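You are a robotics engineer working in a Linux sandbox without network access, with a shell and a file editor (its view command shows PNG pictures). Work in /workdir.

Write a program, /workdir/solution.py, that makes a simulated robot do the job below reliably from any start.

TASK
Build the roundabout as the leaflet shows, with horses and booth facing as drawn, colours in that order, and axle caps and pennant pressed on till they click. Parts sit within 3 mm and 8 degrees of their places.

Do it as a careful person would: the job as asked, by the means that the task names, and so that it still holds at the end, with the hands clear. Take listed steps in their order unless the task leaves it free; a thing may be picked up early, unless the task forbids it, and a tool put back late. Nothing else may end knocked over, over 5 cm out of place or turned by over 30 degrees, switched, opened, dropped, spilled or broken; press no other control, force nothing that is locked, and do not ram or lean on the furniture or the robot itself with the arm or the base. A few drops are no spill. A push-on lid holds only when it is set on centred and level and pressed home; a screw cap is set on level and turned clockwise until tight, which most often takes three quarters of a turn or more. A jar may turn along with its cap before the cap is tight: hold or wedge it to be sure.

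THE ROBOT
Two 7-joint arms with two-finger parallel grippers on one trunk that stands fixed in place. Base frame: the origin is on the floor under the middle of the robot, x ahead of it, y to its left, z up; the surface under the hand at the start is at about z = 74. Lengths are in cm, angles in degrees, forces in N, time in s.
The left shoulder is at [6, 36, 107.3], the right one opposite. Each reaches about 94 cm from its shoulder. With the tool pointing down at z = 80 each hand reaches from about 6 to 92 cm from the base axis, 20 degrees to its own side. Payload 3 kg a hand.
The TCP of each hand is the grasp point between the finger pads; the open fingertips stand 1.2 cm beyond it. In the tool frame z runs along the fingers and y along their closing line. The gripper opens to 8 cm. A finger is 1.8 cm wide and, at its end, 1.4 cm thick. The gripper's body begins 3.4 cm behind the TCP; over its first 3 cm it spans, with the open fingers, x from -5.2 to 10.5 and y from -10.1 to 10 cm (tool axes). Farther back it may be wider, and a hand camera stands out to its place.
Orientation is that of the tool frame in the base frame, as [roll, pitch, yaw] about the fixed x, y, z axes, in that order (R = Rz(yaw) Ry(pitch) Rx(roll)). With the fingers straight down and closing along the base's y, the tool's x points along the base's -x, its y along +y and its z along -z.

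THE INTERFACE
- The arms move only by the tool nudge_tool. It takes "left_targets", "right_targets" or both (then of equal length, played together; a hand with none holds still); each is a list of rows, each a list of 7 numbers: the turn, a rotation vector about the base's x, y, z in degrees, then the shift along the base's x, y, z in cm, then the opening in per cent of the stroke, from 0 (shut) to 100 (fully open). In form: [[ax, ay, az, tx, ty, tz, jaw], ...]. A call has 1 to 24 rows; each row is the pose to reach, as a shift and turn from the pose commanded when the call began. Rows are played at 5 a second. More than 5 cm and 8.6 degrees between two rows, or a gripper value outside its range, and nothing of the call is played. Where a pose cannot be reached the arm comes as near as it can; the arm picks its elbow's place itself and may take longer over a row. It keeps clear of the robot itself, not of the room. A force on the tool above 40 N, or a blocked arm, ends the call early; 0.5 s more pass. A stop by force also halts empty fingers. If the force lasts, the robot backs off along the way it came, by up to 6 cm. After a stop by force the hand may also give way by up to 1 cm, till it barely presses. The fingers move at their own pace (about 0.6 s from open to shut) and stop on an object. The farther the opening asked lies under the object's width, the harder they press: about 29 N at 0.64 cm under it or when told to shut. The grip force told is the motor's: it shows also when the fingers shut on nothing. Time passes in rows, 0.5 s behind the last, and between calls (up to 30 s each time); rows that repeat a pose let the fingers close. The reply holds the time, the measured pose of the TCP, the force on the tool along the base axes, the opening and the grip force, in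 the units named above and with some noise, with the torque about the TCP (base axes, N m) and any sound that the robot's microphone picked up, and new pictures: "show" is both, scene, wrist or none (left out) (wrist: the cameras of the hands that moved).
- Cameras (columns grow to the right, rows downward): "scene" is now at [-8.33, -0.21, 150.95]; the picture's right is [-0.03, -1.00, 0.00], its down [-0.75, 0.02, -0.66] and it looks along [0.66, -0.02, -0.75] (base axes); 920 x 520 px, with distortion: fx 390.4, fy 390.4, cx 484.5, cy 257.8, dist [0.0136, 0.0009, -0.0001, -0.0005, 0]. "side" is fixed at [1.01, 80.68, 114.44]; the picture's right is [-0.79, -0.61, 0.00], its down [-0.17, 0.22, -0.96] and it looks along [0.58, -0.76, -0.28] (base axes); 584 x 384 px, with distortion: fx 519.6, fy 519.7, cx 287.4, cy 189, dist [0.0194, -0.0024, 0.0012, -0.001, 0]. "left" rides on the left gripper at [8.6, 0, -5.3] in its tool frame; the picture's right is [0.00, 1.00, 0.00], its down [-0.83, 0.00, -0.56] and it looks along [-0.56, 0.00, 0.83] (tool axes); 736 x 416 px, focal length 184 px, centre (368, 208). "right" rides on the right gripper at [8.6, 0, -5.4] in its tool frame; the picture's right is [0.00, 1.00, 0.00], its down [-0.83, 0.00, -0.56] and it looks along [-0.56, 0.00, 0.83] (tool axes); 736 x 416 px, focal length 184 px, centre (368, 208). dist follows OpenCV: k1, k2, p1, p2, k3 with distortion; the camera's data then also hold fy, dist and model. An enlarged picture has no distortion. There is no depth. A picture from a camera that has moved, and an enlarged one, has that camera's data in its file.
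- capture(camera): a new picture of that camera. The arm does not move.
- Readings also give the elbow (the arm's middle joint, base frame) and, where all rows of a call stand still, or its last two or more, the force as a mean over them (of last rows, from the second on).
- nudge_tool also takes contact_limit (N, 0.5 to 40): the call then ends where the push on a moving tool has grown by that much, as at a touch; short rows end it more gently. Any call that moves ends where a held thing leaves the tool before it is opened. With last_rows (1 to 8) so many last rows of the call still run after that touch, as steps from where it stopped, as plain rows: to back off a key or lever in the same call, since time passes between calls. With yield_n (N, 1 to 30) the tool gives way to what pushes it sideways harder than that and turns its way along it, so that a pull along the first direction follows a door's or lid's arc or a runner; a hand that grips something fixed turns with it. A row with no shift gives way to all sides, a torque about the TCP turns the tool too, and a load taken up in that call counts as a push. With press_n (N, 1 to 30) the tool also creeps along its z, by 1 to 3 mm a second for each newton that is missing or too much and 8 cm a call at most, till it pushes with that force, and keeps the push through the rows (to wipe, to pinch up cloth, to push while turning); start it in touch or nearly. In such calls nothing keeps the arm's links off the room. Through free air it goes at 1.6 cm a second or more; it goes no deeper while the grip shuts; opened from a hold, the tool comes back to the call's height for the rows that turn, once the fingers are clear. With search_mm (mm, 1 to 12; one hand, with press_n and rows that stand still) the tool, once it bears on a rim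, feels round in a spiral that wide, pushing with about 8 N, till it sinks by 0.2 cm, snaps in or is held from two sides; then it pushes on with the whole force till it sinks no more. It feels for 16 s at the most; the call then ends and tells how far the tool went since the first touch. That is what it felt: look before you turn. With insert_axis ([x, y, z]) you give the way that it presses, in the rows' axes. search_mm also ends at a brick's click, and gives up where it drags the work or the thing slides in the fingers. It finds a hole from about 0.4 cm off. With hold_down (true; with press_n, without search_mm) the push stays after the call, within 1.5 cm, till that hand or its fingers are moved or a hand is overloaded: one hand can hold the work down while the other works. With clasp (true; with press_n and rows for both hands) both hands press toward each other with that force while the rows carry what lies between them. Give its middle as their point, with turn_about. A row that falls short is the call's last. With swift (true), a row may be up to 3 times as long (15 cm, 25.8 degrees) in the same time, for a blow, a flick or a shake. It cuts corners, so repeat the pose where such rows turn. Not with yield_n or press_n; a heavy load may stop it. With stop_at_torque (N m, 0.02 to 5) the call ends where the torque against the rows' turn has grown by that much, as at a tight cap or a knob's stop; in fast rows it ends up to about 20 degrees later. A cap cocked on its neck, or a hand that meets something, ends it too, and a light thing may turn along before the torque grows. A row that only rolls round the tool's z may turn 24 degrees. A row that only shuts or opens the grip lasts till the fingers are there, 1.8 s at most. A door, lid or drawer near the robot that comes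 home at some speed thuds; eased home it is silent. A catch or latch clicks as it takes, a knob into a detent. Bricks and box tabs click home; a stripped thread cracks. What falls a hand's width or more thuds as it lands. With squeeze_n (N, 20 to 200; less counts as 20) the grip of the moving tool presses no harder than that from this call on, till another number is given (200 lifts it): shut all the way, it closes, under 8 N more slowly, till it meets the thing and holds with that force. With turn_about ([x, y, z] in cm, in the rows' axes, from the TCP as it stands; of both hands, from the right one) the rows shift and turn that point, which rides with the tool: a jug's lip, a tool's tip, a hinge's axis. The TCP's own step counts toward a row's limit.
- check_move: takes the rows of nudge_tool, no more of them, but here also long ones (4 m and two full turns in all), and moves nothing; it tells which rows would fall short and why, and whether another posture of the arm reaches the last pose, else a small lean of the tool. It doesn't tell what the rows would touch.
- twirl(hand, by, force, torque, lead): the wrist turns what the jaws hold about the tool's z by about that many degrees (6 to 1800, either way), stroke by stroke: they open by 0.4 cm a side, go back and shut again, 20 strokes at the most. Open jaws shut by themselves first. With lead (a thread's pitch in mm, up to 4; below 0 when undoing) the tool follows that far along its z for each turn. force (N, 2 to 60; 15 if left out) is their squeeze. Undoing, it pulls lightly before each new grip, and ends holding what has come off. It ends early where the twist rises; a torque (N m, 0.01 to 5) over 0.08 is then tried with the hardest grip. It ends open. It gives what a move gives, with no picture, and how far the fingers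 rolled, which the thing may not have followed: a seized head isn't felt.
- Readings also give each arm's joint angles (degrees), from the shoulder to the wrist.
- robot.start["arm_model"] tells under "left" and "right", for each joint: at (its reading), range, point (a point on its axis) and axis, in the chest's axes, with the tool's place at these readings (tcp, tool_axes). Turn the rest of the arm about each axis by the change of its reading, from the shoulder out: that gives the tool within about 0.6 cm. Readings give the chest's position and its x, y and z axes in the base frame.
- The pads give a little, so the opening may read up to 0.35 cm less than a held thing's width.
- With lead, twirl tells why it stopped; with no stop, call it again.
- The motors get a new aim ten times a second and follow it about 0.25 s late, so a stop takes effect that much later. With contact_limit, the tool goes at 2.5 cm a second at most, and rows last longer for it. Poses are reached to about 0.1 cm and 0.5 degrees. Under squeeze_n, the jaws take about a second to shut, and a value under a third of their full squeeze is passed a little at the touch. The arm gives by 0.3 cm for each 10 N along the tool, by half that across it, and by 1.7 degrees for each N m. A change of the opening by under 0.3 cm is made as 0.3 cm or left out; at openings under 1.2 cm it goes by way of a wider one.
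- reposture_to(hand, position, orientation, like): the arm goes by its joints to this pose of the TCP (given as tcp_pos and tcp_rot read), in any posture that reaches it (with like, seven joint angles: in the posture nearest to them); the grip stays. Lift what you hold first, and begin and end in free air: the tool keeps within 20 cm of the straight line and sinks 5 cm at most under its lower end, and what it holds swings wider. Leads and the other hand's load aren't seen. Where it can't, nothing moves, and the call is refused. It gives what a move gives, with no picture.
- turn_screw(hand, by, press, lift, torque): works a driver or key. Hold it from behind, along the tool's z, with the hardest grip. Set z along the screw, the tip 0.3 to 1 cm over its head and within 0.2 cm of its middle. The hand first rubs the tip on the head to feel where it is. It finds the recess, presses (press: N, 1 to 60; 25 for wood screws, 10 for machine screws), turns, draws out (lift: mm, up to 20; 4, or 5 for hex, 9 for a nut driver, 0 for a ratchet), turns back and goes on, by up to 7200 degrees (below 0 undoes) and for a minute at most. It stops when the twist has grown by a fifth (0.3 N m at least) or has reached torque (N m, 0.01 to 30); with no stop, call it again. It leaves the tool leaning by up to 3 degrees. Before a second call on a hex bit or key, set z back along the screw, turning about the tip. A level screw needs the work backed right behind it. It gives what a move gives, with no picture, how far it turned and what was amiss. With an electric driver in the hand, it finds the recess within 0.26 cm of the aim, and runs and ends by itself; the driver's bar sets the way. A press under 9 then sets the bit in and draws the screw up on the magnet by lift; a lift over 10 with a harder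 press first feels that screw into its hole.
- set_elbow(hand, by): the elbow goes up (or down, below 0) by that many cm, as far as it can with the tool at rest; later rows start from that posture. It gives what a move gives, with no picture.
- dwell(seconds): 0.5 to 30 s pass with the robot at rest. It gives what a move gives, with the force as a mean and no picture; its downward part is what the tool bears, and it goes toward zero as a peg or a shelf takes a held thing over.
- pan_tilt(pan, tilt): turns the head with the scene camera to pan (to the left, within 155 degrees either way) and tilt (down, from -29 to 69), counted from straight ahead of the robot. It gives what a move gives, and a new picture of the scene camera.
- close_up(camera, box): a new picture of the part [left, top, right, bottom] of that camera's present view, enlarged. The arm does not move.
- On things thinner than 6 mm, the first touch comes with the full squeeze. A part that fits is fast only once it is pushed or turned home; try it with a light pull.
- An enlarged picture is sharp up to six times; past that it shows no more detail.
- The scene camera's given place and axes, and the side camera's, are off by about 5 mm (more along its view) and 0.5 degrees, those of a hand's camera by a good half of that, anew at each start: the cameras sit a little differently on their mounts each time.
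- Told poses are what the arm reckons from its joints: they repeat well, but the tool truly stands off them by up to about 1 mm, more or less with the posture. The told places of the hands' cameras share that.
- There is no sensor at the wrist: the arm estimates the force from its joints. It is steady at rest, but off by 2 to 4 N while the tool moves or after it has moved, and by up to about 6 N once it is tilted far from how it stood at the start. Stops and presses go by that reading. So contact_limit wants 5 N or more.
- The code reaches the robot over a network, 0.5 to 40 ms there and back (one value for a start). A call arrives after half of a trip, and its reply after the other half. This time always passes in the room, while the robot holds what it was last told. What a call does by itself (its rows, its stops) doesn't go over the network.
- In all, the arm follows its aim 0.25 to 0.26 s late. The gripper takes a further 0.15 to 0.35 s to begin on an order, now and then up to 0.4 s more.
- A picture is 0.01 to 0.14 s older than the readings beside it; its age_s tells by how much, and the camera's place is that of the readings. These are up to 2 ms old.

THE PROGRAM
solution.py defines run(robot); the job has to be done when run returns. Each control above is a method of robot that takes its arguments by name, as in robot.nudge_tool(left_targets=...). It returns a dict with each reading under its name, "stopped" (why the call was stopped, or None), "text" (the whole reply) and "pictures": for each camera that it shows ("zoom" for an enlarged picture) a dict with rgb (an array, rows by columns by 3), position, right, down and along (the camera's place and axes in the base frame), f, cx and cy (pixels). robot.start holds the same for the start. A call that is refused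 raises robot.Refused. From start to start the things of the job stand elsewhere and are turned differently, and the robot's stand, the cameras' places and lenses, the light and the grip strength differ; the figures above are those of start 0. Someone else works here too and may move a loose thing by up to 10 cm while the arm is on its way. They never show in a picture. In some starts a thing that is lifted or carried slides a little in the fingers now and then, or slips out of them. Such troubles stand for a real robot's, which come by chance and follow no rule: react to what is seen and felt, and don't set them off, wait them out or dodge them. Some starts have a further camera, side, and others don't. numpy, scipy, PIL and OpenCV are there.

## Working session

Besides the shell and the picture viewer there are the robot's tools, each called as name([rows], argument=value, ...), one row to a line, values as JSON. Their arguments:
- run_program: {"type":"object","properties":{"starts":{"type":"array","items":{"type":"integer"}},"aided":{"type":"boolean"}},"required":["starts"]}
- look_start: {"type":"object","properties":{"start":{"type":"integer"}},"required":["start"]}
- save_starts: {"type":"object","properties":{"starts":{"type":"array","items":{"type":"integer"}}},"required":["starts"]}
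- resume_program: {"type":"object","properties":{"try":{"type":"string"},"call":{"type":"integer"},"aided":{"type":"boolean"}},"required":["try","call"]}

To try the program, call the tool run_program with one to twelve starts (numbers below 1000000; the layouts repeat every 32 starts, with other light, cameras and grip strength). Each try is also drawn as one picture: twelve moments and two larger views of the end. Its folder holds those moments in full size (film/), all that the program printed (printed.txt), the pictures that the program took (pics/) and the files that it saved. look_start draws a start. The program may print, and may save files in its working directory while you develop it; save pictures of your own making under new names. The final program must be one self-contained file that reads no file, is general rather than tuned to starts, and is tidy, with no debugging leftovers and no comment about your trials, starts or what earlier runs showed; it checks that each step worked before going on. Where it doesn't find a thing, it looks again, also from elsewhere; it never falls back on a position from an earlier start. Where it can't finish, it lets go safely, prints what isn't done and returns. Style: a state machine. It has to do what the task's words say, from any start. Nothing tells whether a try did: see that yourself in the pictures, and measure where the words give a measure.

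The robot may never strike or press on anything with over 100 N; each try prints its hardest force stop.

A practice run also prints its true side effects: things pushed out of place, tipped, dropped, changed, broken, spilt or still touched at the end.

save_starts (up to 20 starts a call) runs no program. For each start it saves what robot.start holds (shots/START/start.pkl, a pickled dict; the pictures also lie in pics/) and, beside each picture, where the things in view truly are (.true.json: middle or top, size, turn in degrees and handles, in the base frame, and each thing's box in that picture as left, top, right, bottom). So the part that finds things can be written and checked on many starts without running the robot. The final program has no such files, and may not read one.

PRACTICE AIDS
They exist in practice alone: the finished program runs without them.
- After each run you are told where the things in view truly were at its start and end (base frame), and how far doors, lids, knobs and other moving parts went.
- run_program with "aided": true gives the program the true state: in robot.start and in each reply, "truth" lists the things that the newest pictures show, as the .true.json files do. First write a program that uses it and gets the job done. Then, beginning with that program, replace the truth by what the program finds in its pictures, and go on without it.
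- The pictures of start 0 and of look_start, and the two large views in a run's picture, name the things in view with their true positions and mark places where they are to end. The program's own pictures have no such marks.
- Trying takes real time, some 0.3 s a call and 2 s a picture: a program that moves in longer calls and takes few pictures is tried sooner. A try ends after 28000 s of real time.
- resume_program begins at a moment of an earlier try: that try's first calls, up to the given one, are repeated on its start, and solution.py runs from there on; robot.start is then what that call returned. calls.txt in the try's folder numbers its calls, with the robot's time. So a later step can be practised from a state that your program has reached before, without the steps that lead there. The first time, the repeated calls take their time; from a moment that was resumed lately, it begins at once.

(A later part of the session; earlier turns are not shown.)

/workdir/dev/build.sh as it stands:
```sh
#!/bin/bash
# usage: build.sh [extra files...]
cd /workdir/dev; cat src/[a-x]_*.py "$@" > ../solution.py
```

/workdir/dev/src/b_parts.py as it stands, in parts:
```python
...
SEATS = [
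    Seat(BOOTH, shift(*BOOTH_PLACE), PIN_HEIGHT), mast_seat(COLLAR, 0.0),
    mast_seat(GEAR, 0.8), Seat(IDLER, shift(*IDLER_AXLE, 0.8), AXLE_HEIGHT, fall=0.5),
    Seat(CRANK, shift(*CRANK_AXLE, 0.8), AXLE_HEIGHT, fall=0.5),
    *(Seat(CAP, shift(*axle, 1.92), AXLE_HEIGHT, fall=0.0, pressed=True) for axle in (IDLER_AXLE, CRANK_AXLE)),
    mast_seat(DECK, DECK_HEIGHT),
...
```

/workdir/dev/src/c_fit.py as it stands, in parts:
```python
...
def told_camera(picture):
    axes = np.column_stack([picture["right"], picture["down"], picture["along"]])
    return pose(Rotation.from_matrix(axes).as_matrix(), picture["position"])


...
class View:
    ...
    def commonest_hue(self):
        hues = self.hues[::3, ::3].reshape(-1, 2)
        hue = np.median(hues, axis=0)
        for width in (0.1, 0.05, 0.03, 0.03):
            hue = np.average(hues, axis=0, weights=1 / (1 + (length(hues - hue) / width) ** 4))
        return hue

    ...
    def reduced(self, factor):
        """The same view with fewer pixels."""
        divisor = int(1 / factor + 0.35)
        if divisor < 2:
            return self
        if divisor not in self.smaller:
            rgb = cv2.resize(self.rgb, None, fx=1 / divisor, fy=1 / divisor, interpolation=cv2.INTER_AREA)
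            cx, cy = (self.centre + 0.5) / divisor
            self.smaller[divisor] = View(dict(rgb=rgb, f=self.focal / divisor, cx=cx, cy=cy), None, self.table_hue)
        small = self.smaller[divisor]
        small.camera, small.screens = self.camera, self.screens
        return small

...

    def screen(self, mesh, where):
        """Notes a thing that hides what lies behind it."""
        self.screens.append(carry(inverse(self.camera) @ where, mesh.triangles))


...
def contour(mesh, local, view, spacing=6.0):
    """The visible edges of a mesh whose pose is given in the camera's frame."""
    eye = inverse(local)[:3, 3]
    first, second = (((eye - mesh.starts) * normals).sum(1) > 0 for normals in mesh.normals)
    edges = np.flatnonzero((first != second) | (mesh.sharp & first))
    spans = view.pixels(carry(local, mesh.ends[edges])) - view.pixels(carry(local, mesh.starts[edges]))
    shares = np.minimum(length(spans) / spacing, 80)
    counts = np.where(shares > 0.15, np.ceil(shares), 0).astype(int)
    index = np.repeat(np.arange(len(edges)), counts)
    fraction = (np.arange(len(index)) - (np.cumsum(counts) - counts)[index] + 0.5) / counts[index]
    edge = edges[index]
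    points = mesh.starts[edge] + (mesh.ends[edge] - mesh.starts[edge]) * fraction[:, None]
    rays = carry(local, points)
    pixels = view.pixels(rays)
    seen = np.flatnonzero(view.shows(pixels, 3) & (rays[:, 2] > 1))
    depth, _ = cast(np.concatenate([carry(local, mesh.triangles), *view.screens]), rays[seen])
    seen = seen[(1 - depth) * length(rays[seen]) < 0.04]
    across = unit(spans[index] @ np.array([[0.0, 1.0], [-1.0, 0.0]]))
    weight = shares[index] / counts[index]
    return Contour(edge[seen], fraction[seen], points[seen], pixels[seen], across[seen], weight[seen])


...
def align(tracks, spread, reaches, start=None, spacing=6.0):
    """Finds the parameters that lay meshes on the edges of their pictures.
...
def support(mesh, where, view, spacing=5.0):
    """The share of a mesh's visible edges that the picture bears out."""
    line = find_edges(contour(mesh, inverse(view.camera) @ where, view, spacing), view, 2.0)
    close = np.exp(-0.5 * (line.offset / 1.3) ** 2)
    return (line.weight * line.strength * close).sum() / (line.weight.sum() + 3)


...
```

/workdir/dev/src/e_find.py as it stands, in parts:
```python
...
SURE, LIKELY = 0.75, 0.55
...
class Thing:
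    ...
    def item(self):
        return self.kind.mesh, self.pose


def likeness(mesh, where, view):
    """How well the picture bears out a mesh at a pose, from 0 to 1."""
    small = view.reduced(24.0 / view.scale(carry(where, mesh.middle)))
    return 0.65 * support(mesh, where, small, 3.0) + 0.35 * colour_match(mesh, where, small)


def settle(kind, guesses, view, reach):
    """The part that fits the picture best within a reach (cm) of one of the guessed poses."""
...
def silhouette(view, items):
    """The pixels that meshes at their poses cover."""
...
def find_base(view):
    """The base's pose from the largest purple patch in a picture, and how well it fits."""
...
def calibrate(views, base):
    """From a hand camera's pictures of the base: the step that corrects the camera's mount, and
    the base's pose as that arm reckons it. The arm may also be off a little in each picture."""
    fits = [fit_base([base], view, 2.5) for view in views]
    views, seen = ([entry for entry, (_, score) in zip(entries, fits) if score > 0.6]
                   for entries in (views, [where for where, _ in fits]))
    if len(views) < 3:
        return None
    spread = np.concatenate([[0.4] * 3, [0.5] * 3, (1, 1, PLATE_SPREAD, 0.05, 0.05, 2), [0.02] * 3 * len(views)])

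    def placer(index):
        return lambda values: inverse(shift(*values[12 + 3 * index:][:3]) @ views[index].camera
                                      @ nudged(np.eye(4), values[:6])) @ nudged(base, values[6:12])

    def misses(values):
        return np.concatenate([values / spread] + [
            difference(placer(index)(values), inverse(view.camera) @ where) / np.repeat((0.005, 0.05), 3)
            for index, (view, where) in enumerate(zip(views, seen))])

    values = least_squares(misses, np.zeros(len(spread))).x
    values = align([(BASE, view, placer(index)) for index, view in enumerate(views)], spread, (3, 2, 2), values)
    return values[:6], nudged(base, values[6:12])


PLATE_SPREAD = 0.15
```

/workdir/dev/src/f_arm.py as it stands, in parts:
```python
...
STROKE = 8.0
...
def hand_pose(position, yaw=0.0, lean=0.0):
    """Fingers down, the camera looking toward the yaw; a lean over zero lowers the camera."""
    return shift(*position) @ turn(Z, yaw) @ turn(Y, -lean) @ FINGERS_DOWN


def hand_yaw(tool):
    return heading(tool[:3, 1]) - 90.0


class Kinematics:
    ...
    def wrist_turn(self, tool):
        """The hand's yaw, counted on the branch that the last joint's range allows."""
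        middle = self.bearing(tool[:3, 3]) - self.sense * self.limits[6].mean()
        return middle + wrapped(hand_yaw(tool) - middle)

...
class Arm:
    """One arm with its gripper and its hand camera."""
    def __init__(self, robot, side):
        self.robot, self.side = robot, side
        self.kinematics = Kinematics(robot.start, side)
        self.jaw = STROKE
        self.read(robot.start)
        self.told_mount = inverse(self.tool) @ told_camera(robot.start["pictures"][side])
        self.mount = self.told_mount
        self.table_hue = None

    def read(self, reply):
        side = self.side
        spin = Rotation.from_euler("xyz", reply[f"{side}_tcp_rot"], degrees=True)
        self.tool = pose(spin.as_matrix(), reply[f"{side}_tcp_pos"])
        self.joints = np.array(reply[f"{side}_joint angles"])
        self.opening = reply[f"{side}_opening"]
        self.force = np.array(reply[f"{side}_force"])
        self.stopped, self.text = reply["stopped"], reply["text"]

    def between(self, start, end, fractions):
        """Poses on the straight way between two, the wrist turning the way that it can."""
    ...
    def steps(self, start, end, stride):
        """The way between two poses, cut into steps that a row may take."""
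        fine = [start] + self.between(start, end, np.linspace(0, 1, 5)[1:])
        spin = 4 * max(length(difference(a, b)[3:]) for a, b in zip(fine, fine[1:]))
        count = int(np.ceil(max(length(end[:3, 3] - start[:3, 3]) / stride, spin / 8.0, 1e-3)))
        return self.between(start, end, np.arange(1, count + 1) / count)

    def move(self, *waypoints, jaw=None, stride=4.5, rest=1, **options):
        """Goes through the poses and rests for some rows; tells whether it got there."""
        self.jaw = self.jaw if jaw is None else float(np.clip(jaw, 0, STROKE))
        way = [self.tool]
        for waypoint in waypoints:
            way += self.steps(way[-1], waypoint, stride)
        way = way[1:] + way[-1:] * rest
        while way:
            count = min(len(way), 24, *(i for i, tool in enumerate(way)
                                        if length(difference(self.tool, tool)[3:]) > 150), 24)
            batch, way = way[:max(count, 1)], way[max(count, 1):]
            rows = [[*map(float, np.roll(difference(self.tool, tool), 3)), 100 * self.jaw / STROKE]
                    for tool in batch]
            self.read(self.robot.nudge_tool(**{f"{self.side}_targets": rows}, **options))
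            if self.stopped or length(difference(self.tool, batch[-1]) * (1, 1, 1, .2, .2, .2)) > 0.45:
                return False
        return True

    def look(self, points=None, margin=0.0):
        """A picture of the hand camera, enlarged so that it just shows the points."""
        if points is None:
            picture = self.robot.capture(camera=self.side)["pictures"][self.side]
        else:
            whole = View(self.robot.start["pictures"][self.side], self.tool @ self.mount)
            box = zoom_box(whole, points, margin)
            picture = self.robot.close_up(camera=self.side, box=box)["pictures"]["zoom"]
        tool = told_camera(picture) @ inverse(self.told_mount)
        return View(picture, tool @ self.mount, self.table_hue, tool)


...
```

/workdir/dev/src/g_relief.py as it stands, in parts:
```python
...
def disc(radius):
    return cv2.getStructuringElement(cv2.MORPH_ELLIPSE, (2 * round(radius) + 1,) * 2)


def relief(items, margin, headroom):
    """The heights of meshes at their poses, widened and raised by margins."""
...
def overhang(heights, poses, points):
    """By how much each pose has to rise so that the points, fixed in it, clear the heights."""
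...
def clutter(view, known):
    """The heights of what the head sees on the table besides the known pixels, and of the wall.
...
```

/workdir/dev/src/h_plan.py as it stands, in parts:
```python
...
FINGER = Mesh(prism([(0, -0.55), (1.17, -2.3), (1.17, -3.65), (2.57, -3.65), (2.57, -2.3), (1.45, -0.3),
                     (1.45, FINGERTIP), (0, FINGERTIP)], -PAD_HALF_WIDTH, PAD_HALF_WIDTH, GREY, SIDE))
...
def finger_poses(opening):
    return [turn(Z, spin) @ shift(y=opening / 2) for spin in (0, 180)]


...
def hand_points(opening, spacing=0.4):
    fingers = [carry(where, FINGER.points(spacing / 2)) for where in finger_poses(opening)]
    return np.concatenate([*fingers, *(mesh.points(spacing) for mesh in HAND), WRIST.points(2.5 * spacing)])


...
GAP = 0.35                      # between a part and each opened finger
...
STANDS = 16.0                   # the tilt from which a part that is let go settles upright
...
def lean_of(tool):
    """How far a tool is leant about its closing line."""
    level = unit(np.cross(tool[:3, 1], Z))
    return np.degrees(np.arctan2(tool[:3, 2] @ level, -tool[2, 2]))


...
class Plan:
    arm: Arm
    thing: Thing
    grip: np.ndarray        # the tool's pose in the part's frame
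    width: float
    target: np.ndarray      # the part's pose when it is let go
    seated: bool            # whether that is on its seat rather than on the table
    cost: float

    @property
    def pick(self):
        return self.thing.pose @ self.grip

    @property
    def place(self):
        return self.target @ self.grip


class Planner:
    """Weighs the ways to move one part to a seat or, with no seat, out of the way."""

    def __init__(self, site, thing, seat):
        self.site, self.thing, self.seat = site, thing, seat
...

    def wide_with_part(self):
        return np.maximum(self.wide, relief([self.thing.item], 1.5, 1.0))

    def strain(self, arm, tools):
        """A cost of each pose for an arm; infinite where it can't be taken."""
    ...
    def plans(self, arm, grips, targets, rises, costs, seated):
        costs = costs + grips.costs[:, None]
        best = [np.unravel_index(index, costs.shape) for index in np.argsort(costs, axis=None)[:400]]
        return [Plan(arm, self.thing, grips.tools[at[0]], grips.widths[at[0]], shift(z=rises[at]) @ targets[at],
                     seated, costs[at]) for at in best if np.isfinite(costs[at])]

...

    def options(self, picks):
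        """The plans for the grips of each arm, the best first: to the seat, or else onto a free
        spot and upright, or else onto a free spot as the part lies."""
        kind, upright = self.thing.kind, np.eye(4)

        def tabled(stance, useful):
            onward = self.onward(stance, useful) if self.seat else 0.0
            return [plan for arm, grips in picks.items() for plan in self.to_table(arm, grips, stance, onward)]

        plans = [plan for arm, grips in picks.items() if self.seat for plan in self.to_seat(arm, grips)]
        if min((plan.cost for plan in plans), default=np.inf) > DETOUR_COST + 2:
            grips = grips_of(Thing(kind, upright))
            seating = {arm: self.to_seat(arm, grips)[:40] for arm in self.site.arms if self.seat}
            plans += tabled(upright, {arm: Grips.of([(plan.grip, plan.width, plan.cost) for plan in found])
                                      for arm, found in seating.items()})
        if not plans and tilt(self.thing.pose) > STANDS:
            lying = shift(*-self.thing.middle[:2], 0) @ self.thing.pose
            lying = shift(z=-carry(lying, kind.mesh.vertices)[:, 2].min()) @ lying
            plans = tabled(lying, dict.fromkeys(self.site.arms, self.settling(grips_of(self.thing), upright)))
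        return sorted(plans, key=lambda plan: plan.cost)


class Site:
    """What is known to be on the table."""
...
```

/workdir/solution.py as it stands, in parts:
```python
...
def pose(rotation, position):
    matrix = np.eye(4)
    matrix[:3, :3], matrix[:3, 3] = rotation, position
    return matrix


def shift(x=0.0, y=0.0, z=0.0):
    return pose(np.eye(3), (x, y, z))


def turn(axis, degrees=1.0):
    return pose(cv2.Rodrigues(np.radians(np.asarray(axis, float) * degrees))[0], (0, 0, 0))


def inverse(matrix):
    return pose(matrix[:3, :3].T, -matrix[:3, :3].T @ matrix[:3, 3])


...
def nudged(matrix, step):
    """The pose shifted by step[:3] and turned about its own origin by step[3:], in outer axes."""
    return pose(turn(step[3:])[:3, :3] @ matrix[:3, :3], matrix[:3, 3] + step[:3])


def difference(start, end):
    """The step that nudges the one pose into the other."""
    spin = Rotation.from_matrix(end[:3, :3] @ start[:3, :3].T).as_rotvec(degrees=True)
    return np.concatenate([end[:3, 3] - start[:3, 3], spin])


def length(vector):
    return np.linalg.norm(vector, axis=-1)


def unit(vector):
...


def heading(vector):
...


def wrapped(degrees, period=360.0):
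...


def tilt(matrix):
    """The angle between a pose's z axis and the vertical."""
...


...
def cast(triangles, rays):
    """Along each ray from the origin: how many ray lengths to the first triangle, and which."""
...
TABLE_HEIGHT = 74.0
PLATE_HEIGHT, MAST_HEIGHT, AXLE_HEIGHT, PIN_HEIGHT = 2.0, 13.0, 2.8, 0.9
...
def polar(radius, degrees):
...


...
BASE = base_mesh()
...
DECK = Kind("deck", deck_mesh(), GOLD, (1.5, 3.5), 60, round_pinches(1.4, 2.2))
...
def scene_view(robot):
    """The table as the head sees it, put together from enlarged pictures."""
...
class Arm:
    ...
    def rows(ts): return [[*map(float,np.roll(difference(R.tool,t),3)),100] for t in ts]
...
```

```bash
cd /workdir/dev; python - <<'EOF'
p='src/e_find.py'; s=open(p).read()
s=s.replace("PLATE_SPREAD, 0.05","0.1, 0.05").replace("\n\nPLATE_SPREAD = 0.15\n","")
open(p,'w').write(s)

p='src/c_fit.py'; s=open(p).read()
s=s.replace('''    def screen(self, mesh, where):
        """Notes a thing that hides what lies behind it."""
        self.screens.append(carry(inverse(self.camera) @ where, mesh.triangles))
''','''    def behind(self, items):
        """The same view, in which these meshes at their poses hide what lies behind them."""
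        other = copy.copy(self)
        other.screens = [(mesh, inverse(self.camera) @ where) for mesh, where in items]
        return other

    def triangles(self, mesh, local):
        """The triangles of a mesh in the camera's frame, and after them those that may hide it."""
        middle, triangles = carry(local, mesh.middle), [carry(local, mesh.triangles)]
        for screen, where in self.screens:
            other = carry(where, screen.middle)
            widths = np.arcsin(np.minimum((mesh.radius / length(middle), screen.radius / length(other)), 1))
            if np.arccos(np.clip(unit(middle) @ unit(other), -1, 1)) < widths.sum():
                triangles.append(carry(where, screen.triangles))
        return np.concatenate(triangles)
''')
s=s.replace("cast(np.concatenate([carry(local, mesh.triangles), *view.screens]), ","cast(view.triangles(mesh, local), ")
s=s.replace('''        small = self.smaller[divisor]
        small.camera, small.screens = self.camera, self.screens
        return small''','''        small = self.smaller[divisor]
        small.camera, small.screens = self.camera, self.screens
        return small''')
open(p,'w').write(s)

p='src/f_arm.py'; s=open(p).read()
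s=s.replace('''        self.jaw = STROKE
        self.read(robot.start)
''','''        self.jaw = STROKE
        self.offset = np.eye(4)     # from the base frame as this arm reckons it to the common one
        self.park = hand_pose((40, 37 * np.sign(self.kinematics.shoulder[1]), 122))
        self.read(robot.start)
''')
s=s.replace('''self.tool = pose(spin.as_matrix(), reply[f"{side}_tcp_pos"])''','''self.tool = self.offset @ pose(spin.as_matrix(), reply[f"{side}_tcp_pos"])''')
s=s.replace("tool = told_camera(picture) @ inverse(self.told_mount)","tool = self.offset @ told_camera(picture) @ inverse(self.told_mount)")
s=s.replace('''            rows = [[*map(float, np.roll(difference(self.tool, tool), 3)), 100 * self.jaw / STROKE]
                    for tool in batch]
            self.read(self.robot.nudge_tool(**{f"{self.side}_targets": rows}, **options))
''','''            self.read(self.robot.nudge_tool(**self.rows(batch), **options))
''')
s=s.replace('''    def move(self, *waypoints''','''    def rows(self, tools):
        return {f"{self.side}_targets": [[*map(float, np.roll(difference(self.tool, tool), 3)), 100 * self.jaw / STROKE]
                                         for tool in tools]}

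    def reaches(self, *waypoints):
        """Whether the robot finds that the arm can go through the poses from where it is."""
        way = [self.tool]
        for waypoint in waypoints:
            spin = abs(self.kinematics.wrist_turn(waypoint) - self.kinematics.wrist_turn(way[-1]))
            way += self.between(way[-1], waypoint, np.linspace(0, 1, int(spin / 100) + 2)[1:])
        return "every row is in reach" in self.robot.check_move(**self.rows(way[1:]))["text"]

    def grip(self, jaw):
        self.move(self.tool, jaw=jaw, rest=4)

    @property
    def fingers(self):
        return [(FINGER, self.tool @ where) for where in finger_poses(self.opening)]

    def move(self, *waypoints''')
open(p,'w').write(s)
EOF
cat > src/j_job.py <<'EOF'


# ---------------------------------------------------------------------------------------------
# The job
# ---------------------------------------------------------------------------------------------

class State(Enum):
    SURVEY = auto()
    CALIBRATE = auto()
    REHEARSE = auto()
    CHOOSE = auto()
    SEARCH = auto()
    APPROACH = auto()
    GRASP = auto()
    CARRY = auto()
    LOWER = auto()
    PRESS = auto()
    RELEASE = auto()
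    CHECK = auto()
    INSPECT = auto()
    RETREAT = auto()
    DONE = auto()


TOUCH = 5.0             # N
HOVER = 0.5             # between a part and the tip of its pin while it is lined up


def raised(tool, rise):
    return shift(z=rise) @ tool


def route(arm, start, goal, heights, points):
    """The poses on the straight way between two, each as low as the heights allow; or None."""
    way = [start] + arm.steps(start, goal, 2.5)
    levels = np.array([tool[2, 3] for tool in way])
    needs = levels + overhang(heights, way, points)
    needs = np.maximum(levels, np.max([np.pad(needs, 1, "edge")[k:][:len(way)] for k in range(3)], axis=0))
    needs = np.minimum(np.maximum.accumulate(needs), np.maximum.accumulate(needs[::-1])[::-1])
    return None if needs.max() > 130 else [raised(tool, rise) for tool, rise in zip(way, needs - levels)]


class Job:
    """The state machine: each state is a method that returns the next state."""

    def __init__(self, robot):
        self.robot = robot
        self.arms = [Arm(robot, side) for side in ("left", "right")]
        self.site = self.head = self.head_fix = self.explained = None
        self.seat = self.plan = self.planner = self.held = None
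        self.errands = []
        self.tries = collections.Counter()

    def run(self):
        state = State.SURVEY
        while state is not State.DONE:
            state = getattr(self, state.name.lower())()

    def fail(self, reason):
        print("Giving up:", reason)
        return State.RETREAT

    def exhausted(self, what, limit):
        """Counts a try at something for the present seat; tells whether there were too many."""
        self.tries[what, self.seat] += 1
        return self.tries[what, self.seat] > limit

    # Moving

    def body(self, arm):
        """Points on a hand and on what it holds, in the tool frame."""
        points = hand_points(round(max(arm.jaw, arm.opening), 1), 1.0)
        if self.held and arm is self.plan.arm:
            points = np.concatenate([points, carry(inverse(self.plan.grip), self.held.kind.mesh.points(0.6))])
        return points

    def travel(self, arm, goal):
        """Takes a hand up, over all that is in the way, and down to a pose."""
        heights, points = self.site.wide(self.held), self.body(arm)
        hub = (48, arm.park[1, 3] / 2, 100)
        for stops in ([goal], [pose(arm.tool[:3, :3], hub), pose(goal[:3, :3], hub), goal]):
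            legs = [route(arm, start, end, heights, points) for start, end in zip([arm.tool] + stops, stops)]
            if all(legs):
                way = sum(legs, [])
                for stretch in (way[:1], way[1:], [goal]):
                    if length(difference(arm.tool, stretch[-1])) > 0.1 and not arm.move(*stretch):
                        return False
                return True
        return False

    def park(self, arms):
        for arm in arms:
            if length(difference(arm.tool, arm.park)) > 2:
                self.travel(arm, arm.park)

    # Looking

    def head_view(self):
        self.park(self.arms)
        view = scene_view(self.robot)
        view.camera = view.camera @ self.head_fix
        return view

    def look_at(self, arm, thing, margin):
        """An enlarged view of a thing, in which the fingers and all other things can hide it."""
        view = arm.look(carry(thing.pose, thing.kind.mesh.vertices), margin)
        return view.behind(self.site.items(thing) + arm.fingers)

    def note_found(self, things):
        """Adds loose parts to what is known, so that they no longer count as clutter."""
        self.site.loose += things
        self.explained |= cv2.dilate(silhouette(self.head, [thing.item for thing in things]), disc(8)) > 0
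        self.site.clutter = clutter(self.head, self.explained)

    def missing(self):
        """The kinds of the parts that are neither fitted nor known to lie somewhere."""
        wanted = collections.Counter(seat.kind for seat in SEATS if seat not in self.site.fitted)
        return list((wanted - collections.Counter(thing.kind for thing in self.site.loose)).elements())

    # States

    def survey(self):
        """Finds the base with the head camera."""
        for arm in self.arms:
            arm.move(raised(arm.tool, max(108 - arm.tool[2, 3], 0)), arm.park)
        self.head = scene_view(self.robot)
        base, score = find_base(self.head)
        if score < 0.5:
            return self.fail("the base is not in sight") if self.exhausted("survey", 2) else State.SURVEY
        self.explained = cv2.dilate(silhouette(self.head, [(BASE, base)]), disc(8)) > 0
        self.head_fix = inverse(base) @ self.head.camera
        level = shift(*base[:2, 3], TABLE_HEIGHT + PLATE_HEIGHT) @ turn(Z, heading(base[:, 0]))
        self.site = Site(self.arms, level, clutter(self.head, self.explained))
        return State.CALIBRATE

    def calibrate(self):
        """Finds how the three cameras sit from their views of the base, then finds the parts."""
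        site, bases = self.site, []
        middle, plate = carry(site.base, BASE.middle * (1, 1, 0)), carry(site.base, BASE.vertices * (1, 1, 0))
        for arm in self.arms:
            views, bearing = [], arm.kinematics.bearing(middle)
            over = middle + (*polar(-8, bearing), 18 + self.tries["calibrate", None])
            for yaw, lean in ((-75, 0), (0, 18), (75, 0), (0, -18)):
                self.travel(arm, hand_pose(over, bearing + yaw, lean))
                arm.table_hue = arm.table_hue if views else arm.look().commonest_hue()
                views.append(arm.look(plate, 0.5))
            self.park([arm])
            found = calibrate(views, site.base)
            if not found:
                return self.fail("a hand camera doesn't find the base") if self.exhausted("calibrate", 2) else State.CALIBRATE
            arm.mount = arm.mount @ nudged(np.eye(4), found[0])
            bases.append(found[1])
        spot = np.mean([base[:2, 3] for base in bases], axis=0)
        site.base = shift(*spot, TABLE_HEIGHT + PLATE_HEIGHT) @ turn(Z, heading(sum(bases)[:, 0]))
        for arm, base in zip(self.arms, bases):
            arm.offset = shift(*(site.base - base)[:3, 3])
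            arm.tool = arm.offset @ arm.tool
        told = self.head.camera
        step = align([(BASE, self.head, lambda step: inverse(nudged(told, step)) @ site.base)], [0.5] * 6,
                     (3, 2, 2), difference(told, site.base @ self.head_fix))
        self.head.camera = nudged(told, step)
        self.head_fix = inverse(told) @ self.head.camera
        self.note_found(detect(self.head, self.missing(), TABLE_HEIGHT, site.items()))
        return State.REHEARSE

    def rehearse(self):
        """Finds the parts that the growing model would shut in, to move them out beforehand."""
        future = copy.copy(self.site)
        future.loose, future.fitted = list(future.loose), dict(future.fitted)
        for seat in SEATS:
            things = [thing for thing in future.loose if thing.kind is seat.kind]
            if things:
                plans = [plan for thing in things for plan in Planner(future, thing, seat).options()[:1]]
                future.loose.remove(min(plans, key=lambda plan: plan.cost).thing if plans else things[0])
                self.errands += [] if plans else things[:1]
            future.fitted[seat] = Thing(seat.kind, future.where(seat))
        return State.CHOOSE

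    def choose(self):
        """Picks the next part to move and a plan for it."""
        self.errands = [thing for thing in self.errands if thing in self.site.loose]
        self.seat = next((seat for seat in SEATS if seat not in self.site.fitted), None)
        if not self.seat:
            return State.INSPECT
        if self.exhausted("choose", 16):
            return self.fail(f"the {self.seat.kind.name} would not go on")
        if self.errands:
            if not self.adopt(Planner(self.site, self.errands[0], None).options()):
                self.errands.pop(0)
            return State.APPROACH if self.plan else State.CHOOSE
        things = [thing for thing in self.site.loose if thing.kind is self.seat.kind]
        if not things:
            return State.SEARCH
        if self.adopt([plan for thing in things for plan in Planner(self.site, thing, self.seat).options()]):
            return State.APPROACH
        if self.exhausted("clear the way", 3):
            return self.fail(f"no hand can take the {self.seat.kind.name}")
        others = [other for other in self.site.loose if other is not things[0]]
        self.errands = sorted(others, key=lambda other: length(other.middle - things[0].middle))[:1]
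        return State.CHOOSE

    def adopt(self, plans):
        """Takes the best of the plans that its arm can carry out from where it is."""
        self.plan, refused = None, []
        for plan in sorted(plans, key=lambda plan: plan.cost):
            if len(refused) < 12 and not any(plan.resembles(other) for other in refused):
                poses = [raised(plan.place, 4), plan.place]
                if not self.held:
                    poses = [raised(plan.pick, 8), plan.pick, raised(plan.pick, 8)] + poses
                self.park([arm for arm in self.arms if arm is not plan.arm])
                if plan.arm.reaches(*poses):
                    self.plan = plan
                    break
                refused.append(plan)
        return self.plan

    def search(self):
        """Looks for the parts whose places are not known."""
        if self.exhausted("search", 4):
            return self.fail(f"the {self.seat.kind.name} is nowhere to be seen")
        view = self.head_view()
        self.note_found(detect(view, self.missing(), TABLE_HEIGHT, self.site.items()))
        return State.CHOOSE

    def approach(self):
        """Hovers over the part and measures where it lies."""
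        plan = self.plan
        arm, thing = plan.arm, plan.thing
        arm.jaw = min(plan.width + 3.5, STROKE)
        rise = max(overhang(self.site.wide(), [plan.pick], self.body(arm))[0], 2.0)
        if not self.travel(arm, raised(plan.pick, rise)):
            return State.CHOOSE
        seen = relocate(thing, self.look_at(arm, thing, 1.5), 1.0)
        if seen.score < LIKELY:
            self.site.loose.remove(thing)
            return State.SEARCH
        thing.pose = seen.pose
        plans = Planner(self.site, thing, plan.seat).options()
        for other in plans:
            other.cost -= 2.0 * (other.arm is arm and plan.resembles(other, 12))
        if not self.adopt(plans):
            return State.CHOOSE
        if self.plan.arm is arm and length(difference(raised(arm.tool, -rise), self.plan.pick) / LOOSELY) < 2:
            return State.GRASP
        return State.CHOOSE if self.exhausted("approach", 10) else State.APPROACH

    def grasp(self):
        """Goes down round the part, shuts the fingers and lifts it."""
        plan = self.plan
        arm, thing = plan.arm, plan.thing
        above = raised(plan.pick, arm.tool[2, 3] - plan.pick[2, 3])
        arm.move(above, jaw=plan.width + 2 * GAP, rest=4)
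        arm.move(plan.pick, stride=0.5, contact_limit=TOUCH)
        if arm.tool[2, 3] - plan.pick[2, 3] < 0.2:
            if arm.stopped:
                arm.move(raised(arm.tool, 0.08))
            arm.grip(0)
        if arm.jaw or not -0.45 < arm.opening - plan.width < 0.25:
            arm.grip(plan.width + 2 * GAP)
            arm.move(above)
            return State.CHOOSE
        self.held, plan.grip = thing, inverse(thing.pose) @ arm.tool
        arm.move(above, stride=1.5)
        return State.CARRY

    def still_held(self):
        """Measures how the part sits in the fingers; tells whether it is there."""
        plan, thing = self.plan, self.held
        arm = plan.arm
        if arm.opening < 0.4 * plan.width:
            return False
        thing.pose = arm.tool @ inverse(plan.grip)
        view = self.look_at(arm, thing, 0.8)
        seen = refit(thing, view)
        if seen.score > LIKELY:
            thing.pose, plan.grip = seen.pose, inverse(seen.pose) @ view.tool
        return True

    def lost(self):
        """The part has left the fingers: it has to be found again."""
        print(f"The {self.held.kind.name} slipped out of the fingers.")
        self.site.loose.remove(self.held)
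        self.held = None
        return State.SEARCH

    def carry(self):
        """Brings the part over its place and lines it up."""
        plan = self.plan
        arm, seat = plan.arm, plan.seat
        if not self.still_held():
            return self.lost()
        if plan.seated:
            rise = self.site.base[2, 3] + seat.entry + HOVER - plan.target[2, 3]
        else:
            rise = 1.5
        self.travel(arm, raised(plan.place, rise))
        for _ in range(3):
            if not self.still_held():
                return self.lost()
            if plan.seated:
                plan.target = self.measure_seat()
            step = difference(arm.tool, raised(plan.place, rise))
            arm.move(raised(plan.place, rise), rest=2)
            if length(step / LOOSELY) < 0.15:
                break
        return State.LOWER

    def measure_seat(self):
        """The plan's target as the hand camera sees the base or the deck from here."""
        plan, site = self.plan, self.site
        before = site.where(plan.seat)
        deck = site.fitted.get(DECK_SEAT) if plan.seat.on_deck else None
        mesh, where = deck.item if deck else (BASE, site.base)
        view = plan.arm.look([before[:3, 3], plan.thing.middle], 6.0)
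        view = view.behind([item for item in site.items() if item[0] is not mesh] + plan.arm.fingers)
        seen = refine(mesh, where, [view], (0.1, 0.1, 0.03, 0, 0, 3.0 if deck else 0.05), 0.15)
        after = seen @ inverse(where) @ before
        drawn = round(heading((inverse(before) @ plan.target)[:, 0]) / 15) * 15
        return raised(after @ turn(Z, drawn), plan.target[2, 3] - after[2, 3])

    def lower(self):
        """Lowers the part until it is in its place or meets something."""
        plan = self.plan
        arm = plan.arm
        above = arm.tool
        arm.move(plan.place, stride=0.25, contact_limit=TOUCH)
        short = arm.tool[2, 3] - plan.place[2, 3]
        if plan.seated and plan.seat.pressed:
            return State.PRESS
        if short < 0.2 or not plan.seated:
            return State.RELEASE
        arm.move(above)
        return self.fail("blocked") if self.exhausted("lower", 3) else State.CARRY

    def press(self):
        """Pushes a cap or the pennant home."""
        arm = self.plan.arm
        arm.move(arm.tool, rest=12, press_n=20, insert_axis=[0, 0, -1])
        return State.RELEASE

    def release(self):
        """Lets go and rises."""
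        plan = self.plan
        arm = plan.arm
        if arm.stopped:
            arm.move(raised(arm.tool, 0.05))
        self.held.pose = arm.tool @ inverse(plan.grip)
        arm.grip(arm.opening + 2 * GAP + 0.1)
        self.held = None
        rise = overhang(self.site.wide(), [arm.tool], self.body(arm))[0]
        arm.move(raised(arm.tool, max(rise, 2.0)), stride=1.0)
        arm.grip(min(plan.width + 3.5, STROKE))
        return State.CHECK

    def check(self):
        """Sees where the part has come to rest."""
        plan, site = self.plan, self.site
        thing = plan.thing
        if thing in self.errands:
            self.errands.remove(thing)
        if plan.seated:
            thing.pose = raised(thing.pose, site.where(plan.seat)[2, 3] - thing.pose[2, 3])
        elif tilt(thing.pose) < STANDS + 5:
            thing.pose = shift(*thing.pose[:2, 3], TABLE_HEIGHT) @ turn(Z, heading(thing.pose[:, 0]))
        seen = relocate(thing, self.look_at(plan.arm, thing, 1.5), 1.0)
        thing.pose = seen.pose
        if seen.score < LIKELY or plan.seated:
            site.loose.remove(thing)
        if plan.seated:
            site.fitted[plan.seat] = thing
        return State.CHOOSE

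    def inspect(self):
        """Looks the finished model over."""
        return State.RETREAT

    def retreat(self):
        """Lets go of anything held, parks both hands and tells what is left undone."""
        if self.site:
            self.park(self.arms)
        undone = [seat.kind.name for seat in SEATS if not self.site or seat not in self.site.fitted]
        print("Not fitted: " + ", ".join(undone) if undone else "The roundabout is built.")
        return State.DONE


LOOSELY = np.array([1, 1, 1, 10, 10, 10.0])
DECK_SEAT = next(seat for seat in SEATS if seat.kind is DECK)


def relocate(thing, view, reach):
    """The thing as a closer view shows it, within a reach (cm) of where it was believed to be."""
    kind = thing.kind
    about = shift(*thing.middle)
    angles = [0, -20, 20, 180] if kind.period == 360 or tilt(thing.pose) > 20 else [0]
    return settle(kind, [about @ turn(Z, angle) @ inverse(about) @ thing.pose for angle in angles], view, reach)


def refit(thing, view):
    """A held thing as a view shows it."""
    mesh = thing.kind.mesh
    where = refine(mesh, thing.pose, [view], (0.12, 0.12, 0.06, 2, 2, 3 * bool(thing.kind.period)), 0.12)
    return Thing(thing.kind, where, likeness(mesh, where, view))


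def run(robot):
    Job(robot).run()
EOF
python - <<'EOF'
p='/workdir/dev/src/h_plan.py'; s=open(p).read()
s=s.replace('''    thing: Thing
    grip: np.ndarray ''','''    thing: Thing
    seat: Seat
    grip: np.ndarray ''')
s=s.replace('''        return self.target @ self.grip
''','''        return self.target @ self.grip

    def resembles(self, other, degrees=25):
        return self.arm is other.arm and all(
            length(difference(mine, theirs) * (3, 3, 3, 1, 1, 1)) < degrees
            for mine, theirs in ((self.pick, other.pick), (self.place, other.place)))
''')
s=s.replace("Plan(arm, self.thing, grips.tools","Plan(arm, self.thing, self.seat, grips.tools")
s=s.replace('''    def wide_with_part(self):
        return np.maximum(self.wide, relief([self.thing.item], 1.5, 1.0))

''','')
s=s.replace('''    def options(self, picks):''','''    def options(self, picks=None):''')
s=s.replace('''        kind, upright = self.thing.kind, np.eye(4)
''','''        kind, upright = self.thing.kind, np.eye(4)
        picks = picks or self.picks(self.site.arms)
''')
s+='''
    def items(self, but=None):
        """The meshes and poses of all that is known, but for one thing."""
        return [(BASE, self.base)] + [thing.item for thing in (*self.fitted.values(), *self.loose) if thing is not but]

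    def wide(self, but=None):
        """The heights that a hand keeps over on its way."""
        heights = np.maximum(relief(self.items(but), 0, 0), np.maximum(self.clutter, TABLE_HEIGHT))
        return cv2.dilate(heights, disc(1.5 / CELL)) + np.float32(1.0)
'''
open(p,'w').write(s)
EOF
cat > x_dev.py <<'EOF'


# ---- development only ----
import pickle,time,traceback
np.set_printoptions(precision=2,suppress=True,linewidth=200)
_log=open('log.txt','w'); _n=[0]; _calls=[0]; _job=[None]
def LOG(*a): print(*a,file=_log,flush=True)
def _ov(view,items,name,text=''):
    im=np.clip(view.rgb.astype(np.float32)*1.3,0,255).astype(np.uint8)
    for mesh,T in items:
        for p in contour(mesh,inverse(view.camera)@T,view,5).pixels:
            x,y=int(round(p[0])),int(round(p[1])); im[y:y+1,x:x+1]=(0,255,0)
    im=np.ascontiguousarray(im[::-1,::-1]) if view.tool is not None else im
    _n[0]+=1; cv2.putText(im,f'{_n[0]} {name} {text}',(4,16),0,.55,(255,255,0),2)
    cv2.imwrite(f'v{_n[0]:03d}_{name}.jpg',im[...,::-1],[1,90]); return _n[0]
def _keep(view,name,**k):
    names={id(v):n for n,v in globals().items() if isinstance(v,Mesh)}; names.update({id(v.mesh):n for n,v in globals().items() if isinstance(v,Kind)})
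    pickle.dump(dict(rgb=view.rgb,f=view.focal,cx=view.centre[0]+.5,cy=view.centre[1]+.5,camera=view.camera,tool=view.tool,hue=view.table_hue,screens=[(names[id(m)],view.camera@w) for m,w in view.screens],**k),open(name+'.pkl','wb'))
def _wrapfit(name):
    f=globals()[name]
    def g(thing,view,*a,**k):
        r=f(thing,view,*a,**k); n=_ov(view,[r.item],name,f'{thing.kind.name} {r.score:.2f}'); _keep(view,f'k{n:03d}',kind=thing.kind.name,guess=thing.pose,found=r.pose)
        LOG(f'   #{n} {name} {thing.kind.name} {r.score:.2f} moved',difference(thing.pose,r.pose),'at',r.pose[:3,3],f'yaw {heading(r.pose[:,0]):.1f} tilt {tilt(r.pose):.1f}'); return r
    globals()[name]=g
for _f in('relocate','refit'): _wrapfit(_f)
_detect=detect
def detect(view,wanted,level,known):
    r=_detect(view,wanted,level,known); n=_ov(view,[t.item for t in r],'detect'); _keep(view,f'k{n:03d}')
    LOG(f'   #{n} detect {len(r)}/{len(wanted)}',[(t.kind.name,round(float(t.score),2),t.middle[:2].round(1).tolist(),round(tilt(t.pose))) for t in r if t.score<.75 or len(wanted)<9]); return r
_ms=Job.measure_seat
def _ms2(self):
    global refine
    f=refine
    def g(mesh,guess,views,*a,**k):
        r=f(mesh,guess,views,*a,**k); n=_ov(views[0],[(mesh,r)],'seat'); _keep(views[0],f'k{n:03d}',guess=guess,found=r); LOG(f'   #{n} seat',difference(guess,r),f'{support(mesh,r,views[0]):.2f}'); return r
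    refine=g
    try: return _ms(self)
    finally: refine=f
Job.measure_seat=_ms2
def _wrapstate(name):
    f=getattr(Job,name)
    def g(self):
        _job[0]=self; t=time.process_time(); r=f(self); p=self.plan; x=''
        if p and name in('choose','approach') and r in(State.APPROACH,State.GRASP): x=f'{p.thing.kind.name} {p.arm.side} {"seat" if p.seated else "table"} c{p.cost:.1f} w{p.width} pick {p.pick[:3,3]} y{wrapped(hand_yaw(p.pick)):.0f} l{lean_of(p.pick):.0f} place {p.place[:3,3]} y{wrapped(hand_yaw(p.place)):.0f} l{lean_of(p.place):.0f}'
        if p and name in('grasp','lower','press'): x=f'open {p.arm.opening} F {p.arm.force} off {difference(p.place,p.arm.tool)[:3] if name!="grasp" else ""}'
        if name=='rehearse': x=[t.kind.name for t in self.errands]
        LOG(f'[{_calls[0]}] {name}->{r.name}',x,f'({time.process_time()-t:.1f}s)'); return r
    setattr(Job,name,g)
for _s in State:
    if _s is not State.DONE: _wrapstate(_s.name.lower())
class _Spy:
    def __init__(s,r): s.r=r; s.start=r.start; s.Refused=r.Refused; s.keys=set(r.start); s.wall=99
    def __getattr__(s,n):
        def f(**k):
            _calls[0]+=1; r=getattr(s.r,n)(**k)
            if n=='check_move' and 'every row' not in r['text']: LOG('   check:',r['text'][:150])
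            if n!='check_move':
                new={a:b for a,b in r.items() if a not in s.keys and a not in('pictures','truth','text','stopped')}
                if r['stopped'] or new and n=='nudge_tool': LOG(f'   call {_calls[0]}:',(r['stopped'] or '')[:110],new)
            j=_job[0]
            if j and j.site and 'right_elbow' in r:
                w=MAP_CORNER[1]+CELL*np.argmax(j.site.clutter[400]<200); s.wall=min(s.wall,r['right_elbow'][1]-w)
            if 'truth' in r: s.truth=r['truth']
            return r
        return f
def run(robot):
    spy=_Spy(robot)
    try: Job(spy).run()
    except Exception: LOG(traceback.format_exc()); raise
    finally: LOG('elbow-wall',spy.wall,'cpu',time.process_time())
EOF
./build.sh x_dev.py; python -c "import runpy; runpy.run_path('/workdir/solution.py')" && rm -f log.txt
```

```text
(no output)
```

run_program(starts=[3], aided=true)

```text
start 3: the program ran to its end; ended at 173 s after 112 calls; force stops 0; side effects: rb collar is still touched; picture: runs/013_start3/film.png
truly, at the start (base frame, cm): thrust collar middle [44.5, -11.1, 74.4], turned -14.0 degrees; large gear middle [54.6, 22.3, 75.2], turned 141.0 degrees; idler gear middle [53.0, 1.7, 74.5], turned -167.0 degrees; red crank wheel middle [44.9, -1.1, 75.5], turned 178.0 degrees; pay booth middle [64.6, -11.4, 76.1], turned -164.0 degrees; roundabout deck middle [71.0, 24.9, 75.0], turned 9.0 degrees; red horse middle [65.6, -16.9, 75.9], turned 12.0 degrees; teal horse middle [71.8, -17.2, 75.9], turned -23.0 degrees; yellow horse middle [76.3, 2.6, 75.9], turned 130.0 degrees; red horse middle [50.6, -18.5, 75.9], turned -89.0 degrees; teal horse middle [49.6, 9.6, 75.9], turned 29.0 degrees; yellow horse middle [61.0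, -28.5, 75.9], turned 15.0 degrees; purple striped drum middle [75.5, -4.9, 75.1], turned 148.0 degrees; red striped drum middle [68.8, -28.9, 75.1], turned 51.0 degrees; striped canopy middle [79.4, -37.0, 75.3], turned -82.0 degrees; axle cap middle [56.1, -30.6, 74.5], turned 76.0 degrees
truly, at the end (base frame, cm): thrust collar middle [40.7, -37.0, 120.9], turned -66.0 degrees; large gear middle [54.6, 22.3, 75.2], turned 141.0 degrees; idler gear middle [53.0, 1.7, 74.5], turned -167.0 degrees; red crank wheel middle [44.9, -1.1, 75.5], turned 178.0 degrees; pay booth middle [69.0, -0.3, 78.1], turned -89.0 degrees; roundabout deck middle [71.0, 24.9, 75.0], turned 9.0 degrees; red horse middle [65.6, -16.9, 75.9], turned 12.0 degrees; teal horse middle [71.8, -17.2, 75.9], turned -23.0 degrees; yellow horse middle [76.3, 2.6, 75.9], turned 130.0 degrees; red horse middle [50.6, -18.5, 75.9], turned -89.0 degrees; teal horse middle [49.6, 9.6, 75.9], turned 29.0 degrees; yellow horse middle [61.0, -28.5, 75.9], turned 15.0 degrees; purple striped drum middle [75.5, -4.9, 75.1], turned 148.0 degrees; red striped drum middle [68.8, -28.9, 75.1], turned 51.0 degrees; striped canopy middle [79.4, -37.0, 75.3], turned -82.0 degrees; axle cap middle [56.1, -30.6, 74.5], turned 76.0 degrees
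Giving up: blocked
Not fitted: thrust collar, large gear, idler gear, crank wheel, axle cap, axle cap, deck, red horse, red horse, yellow horse, yellow horse, teal horse, teal horse, purple drum, red drum, canopy, pennant
```

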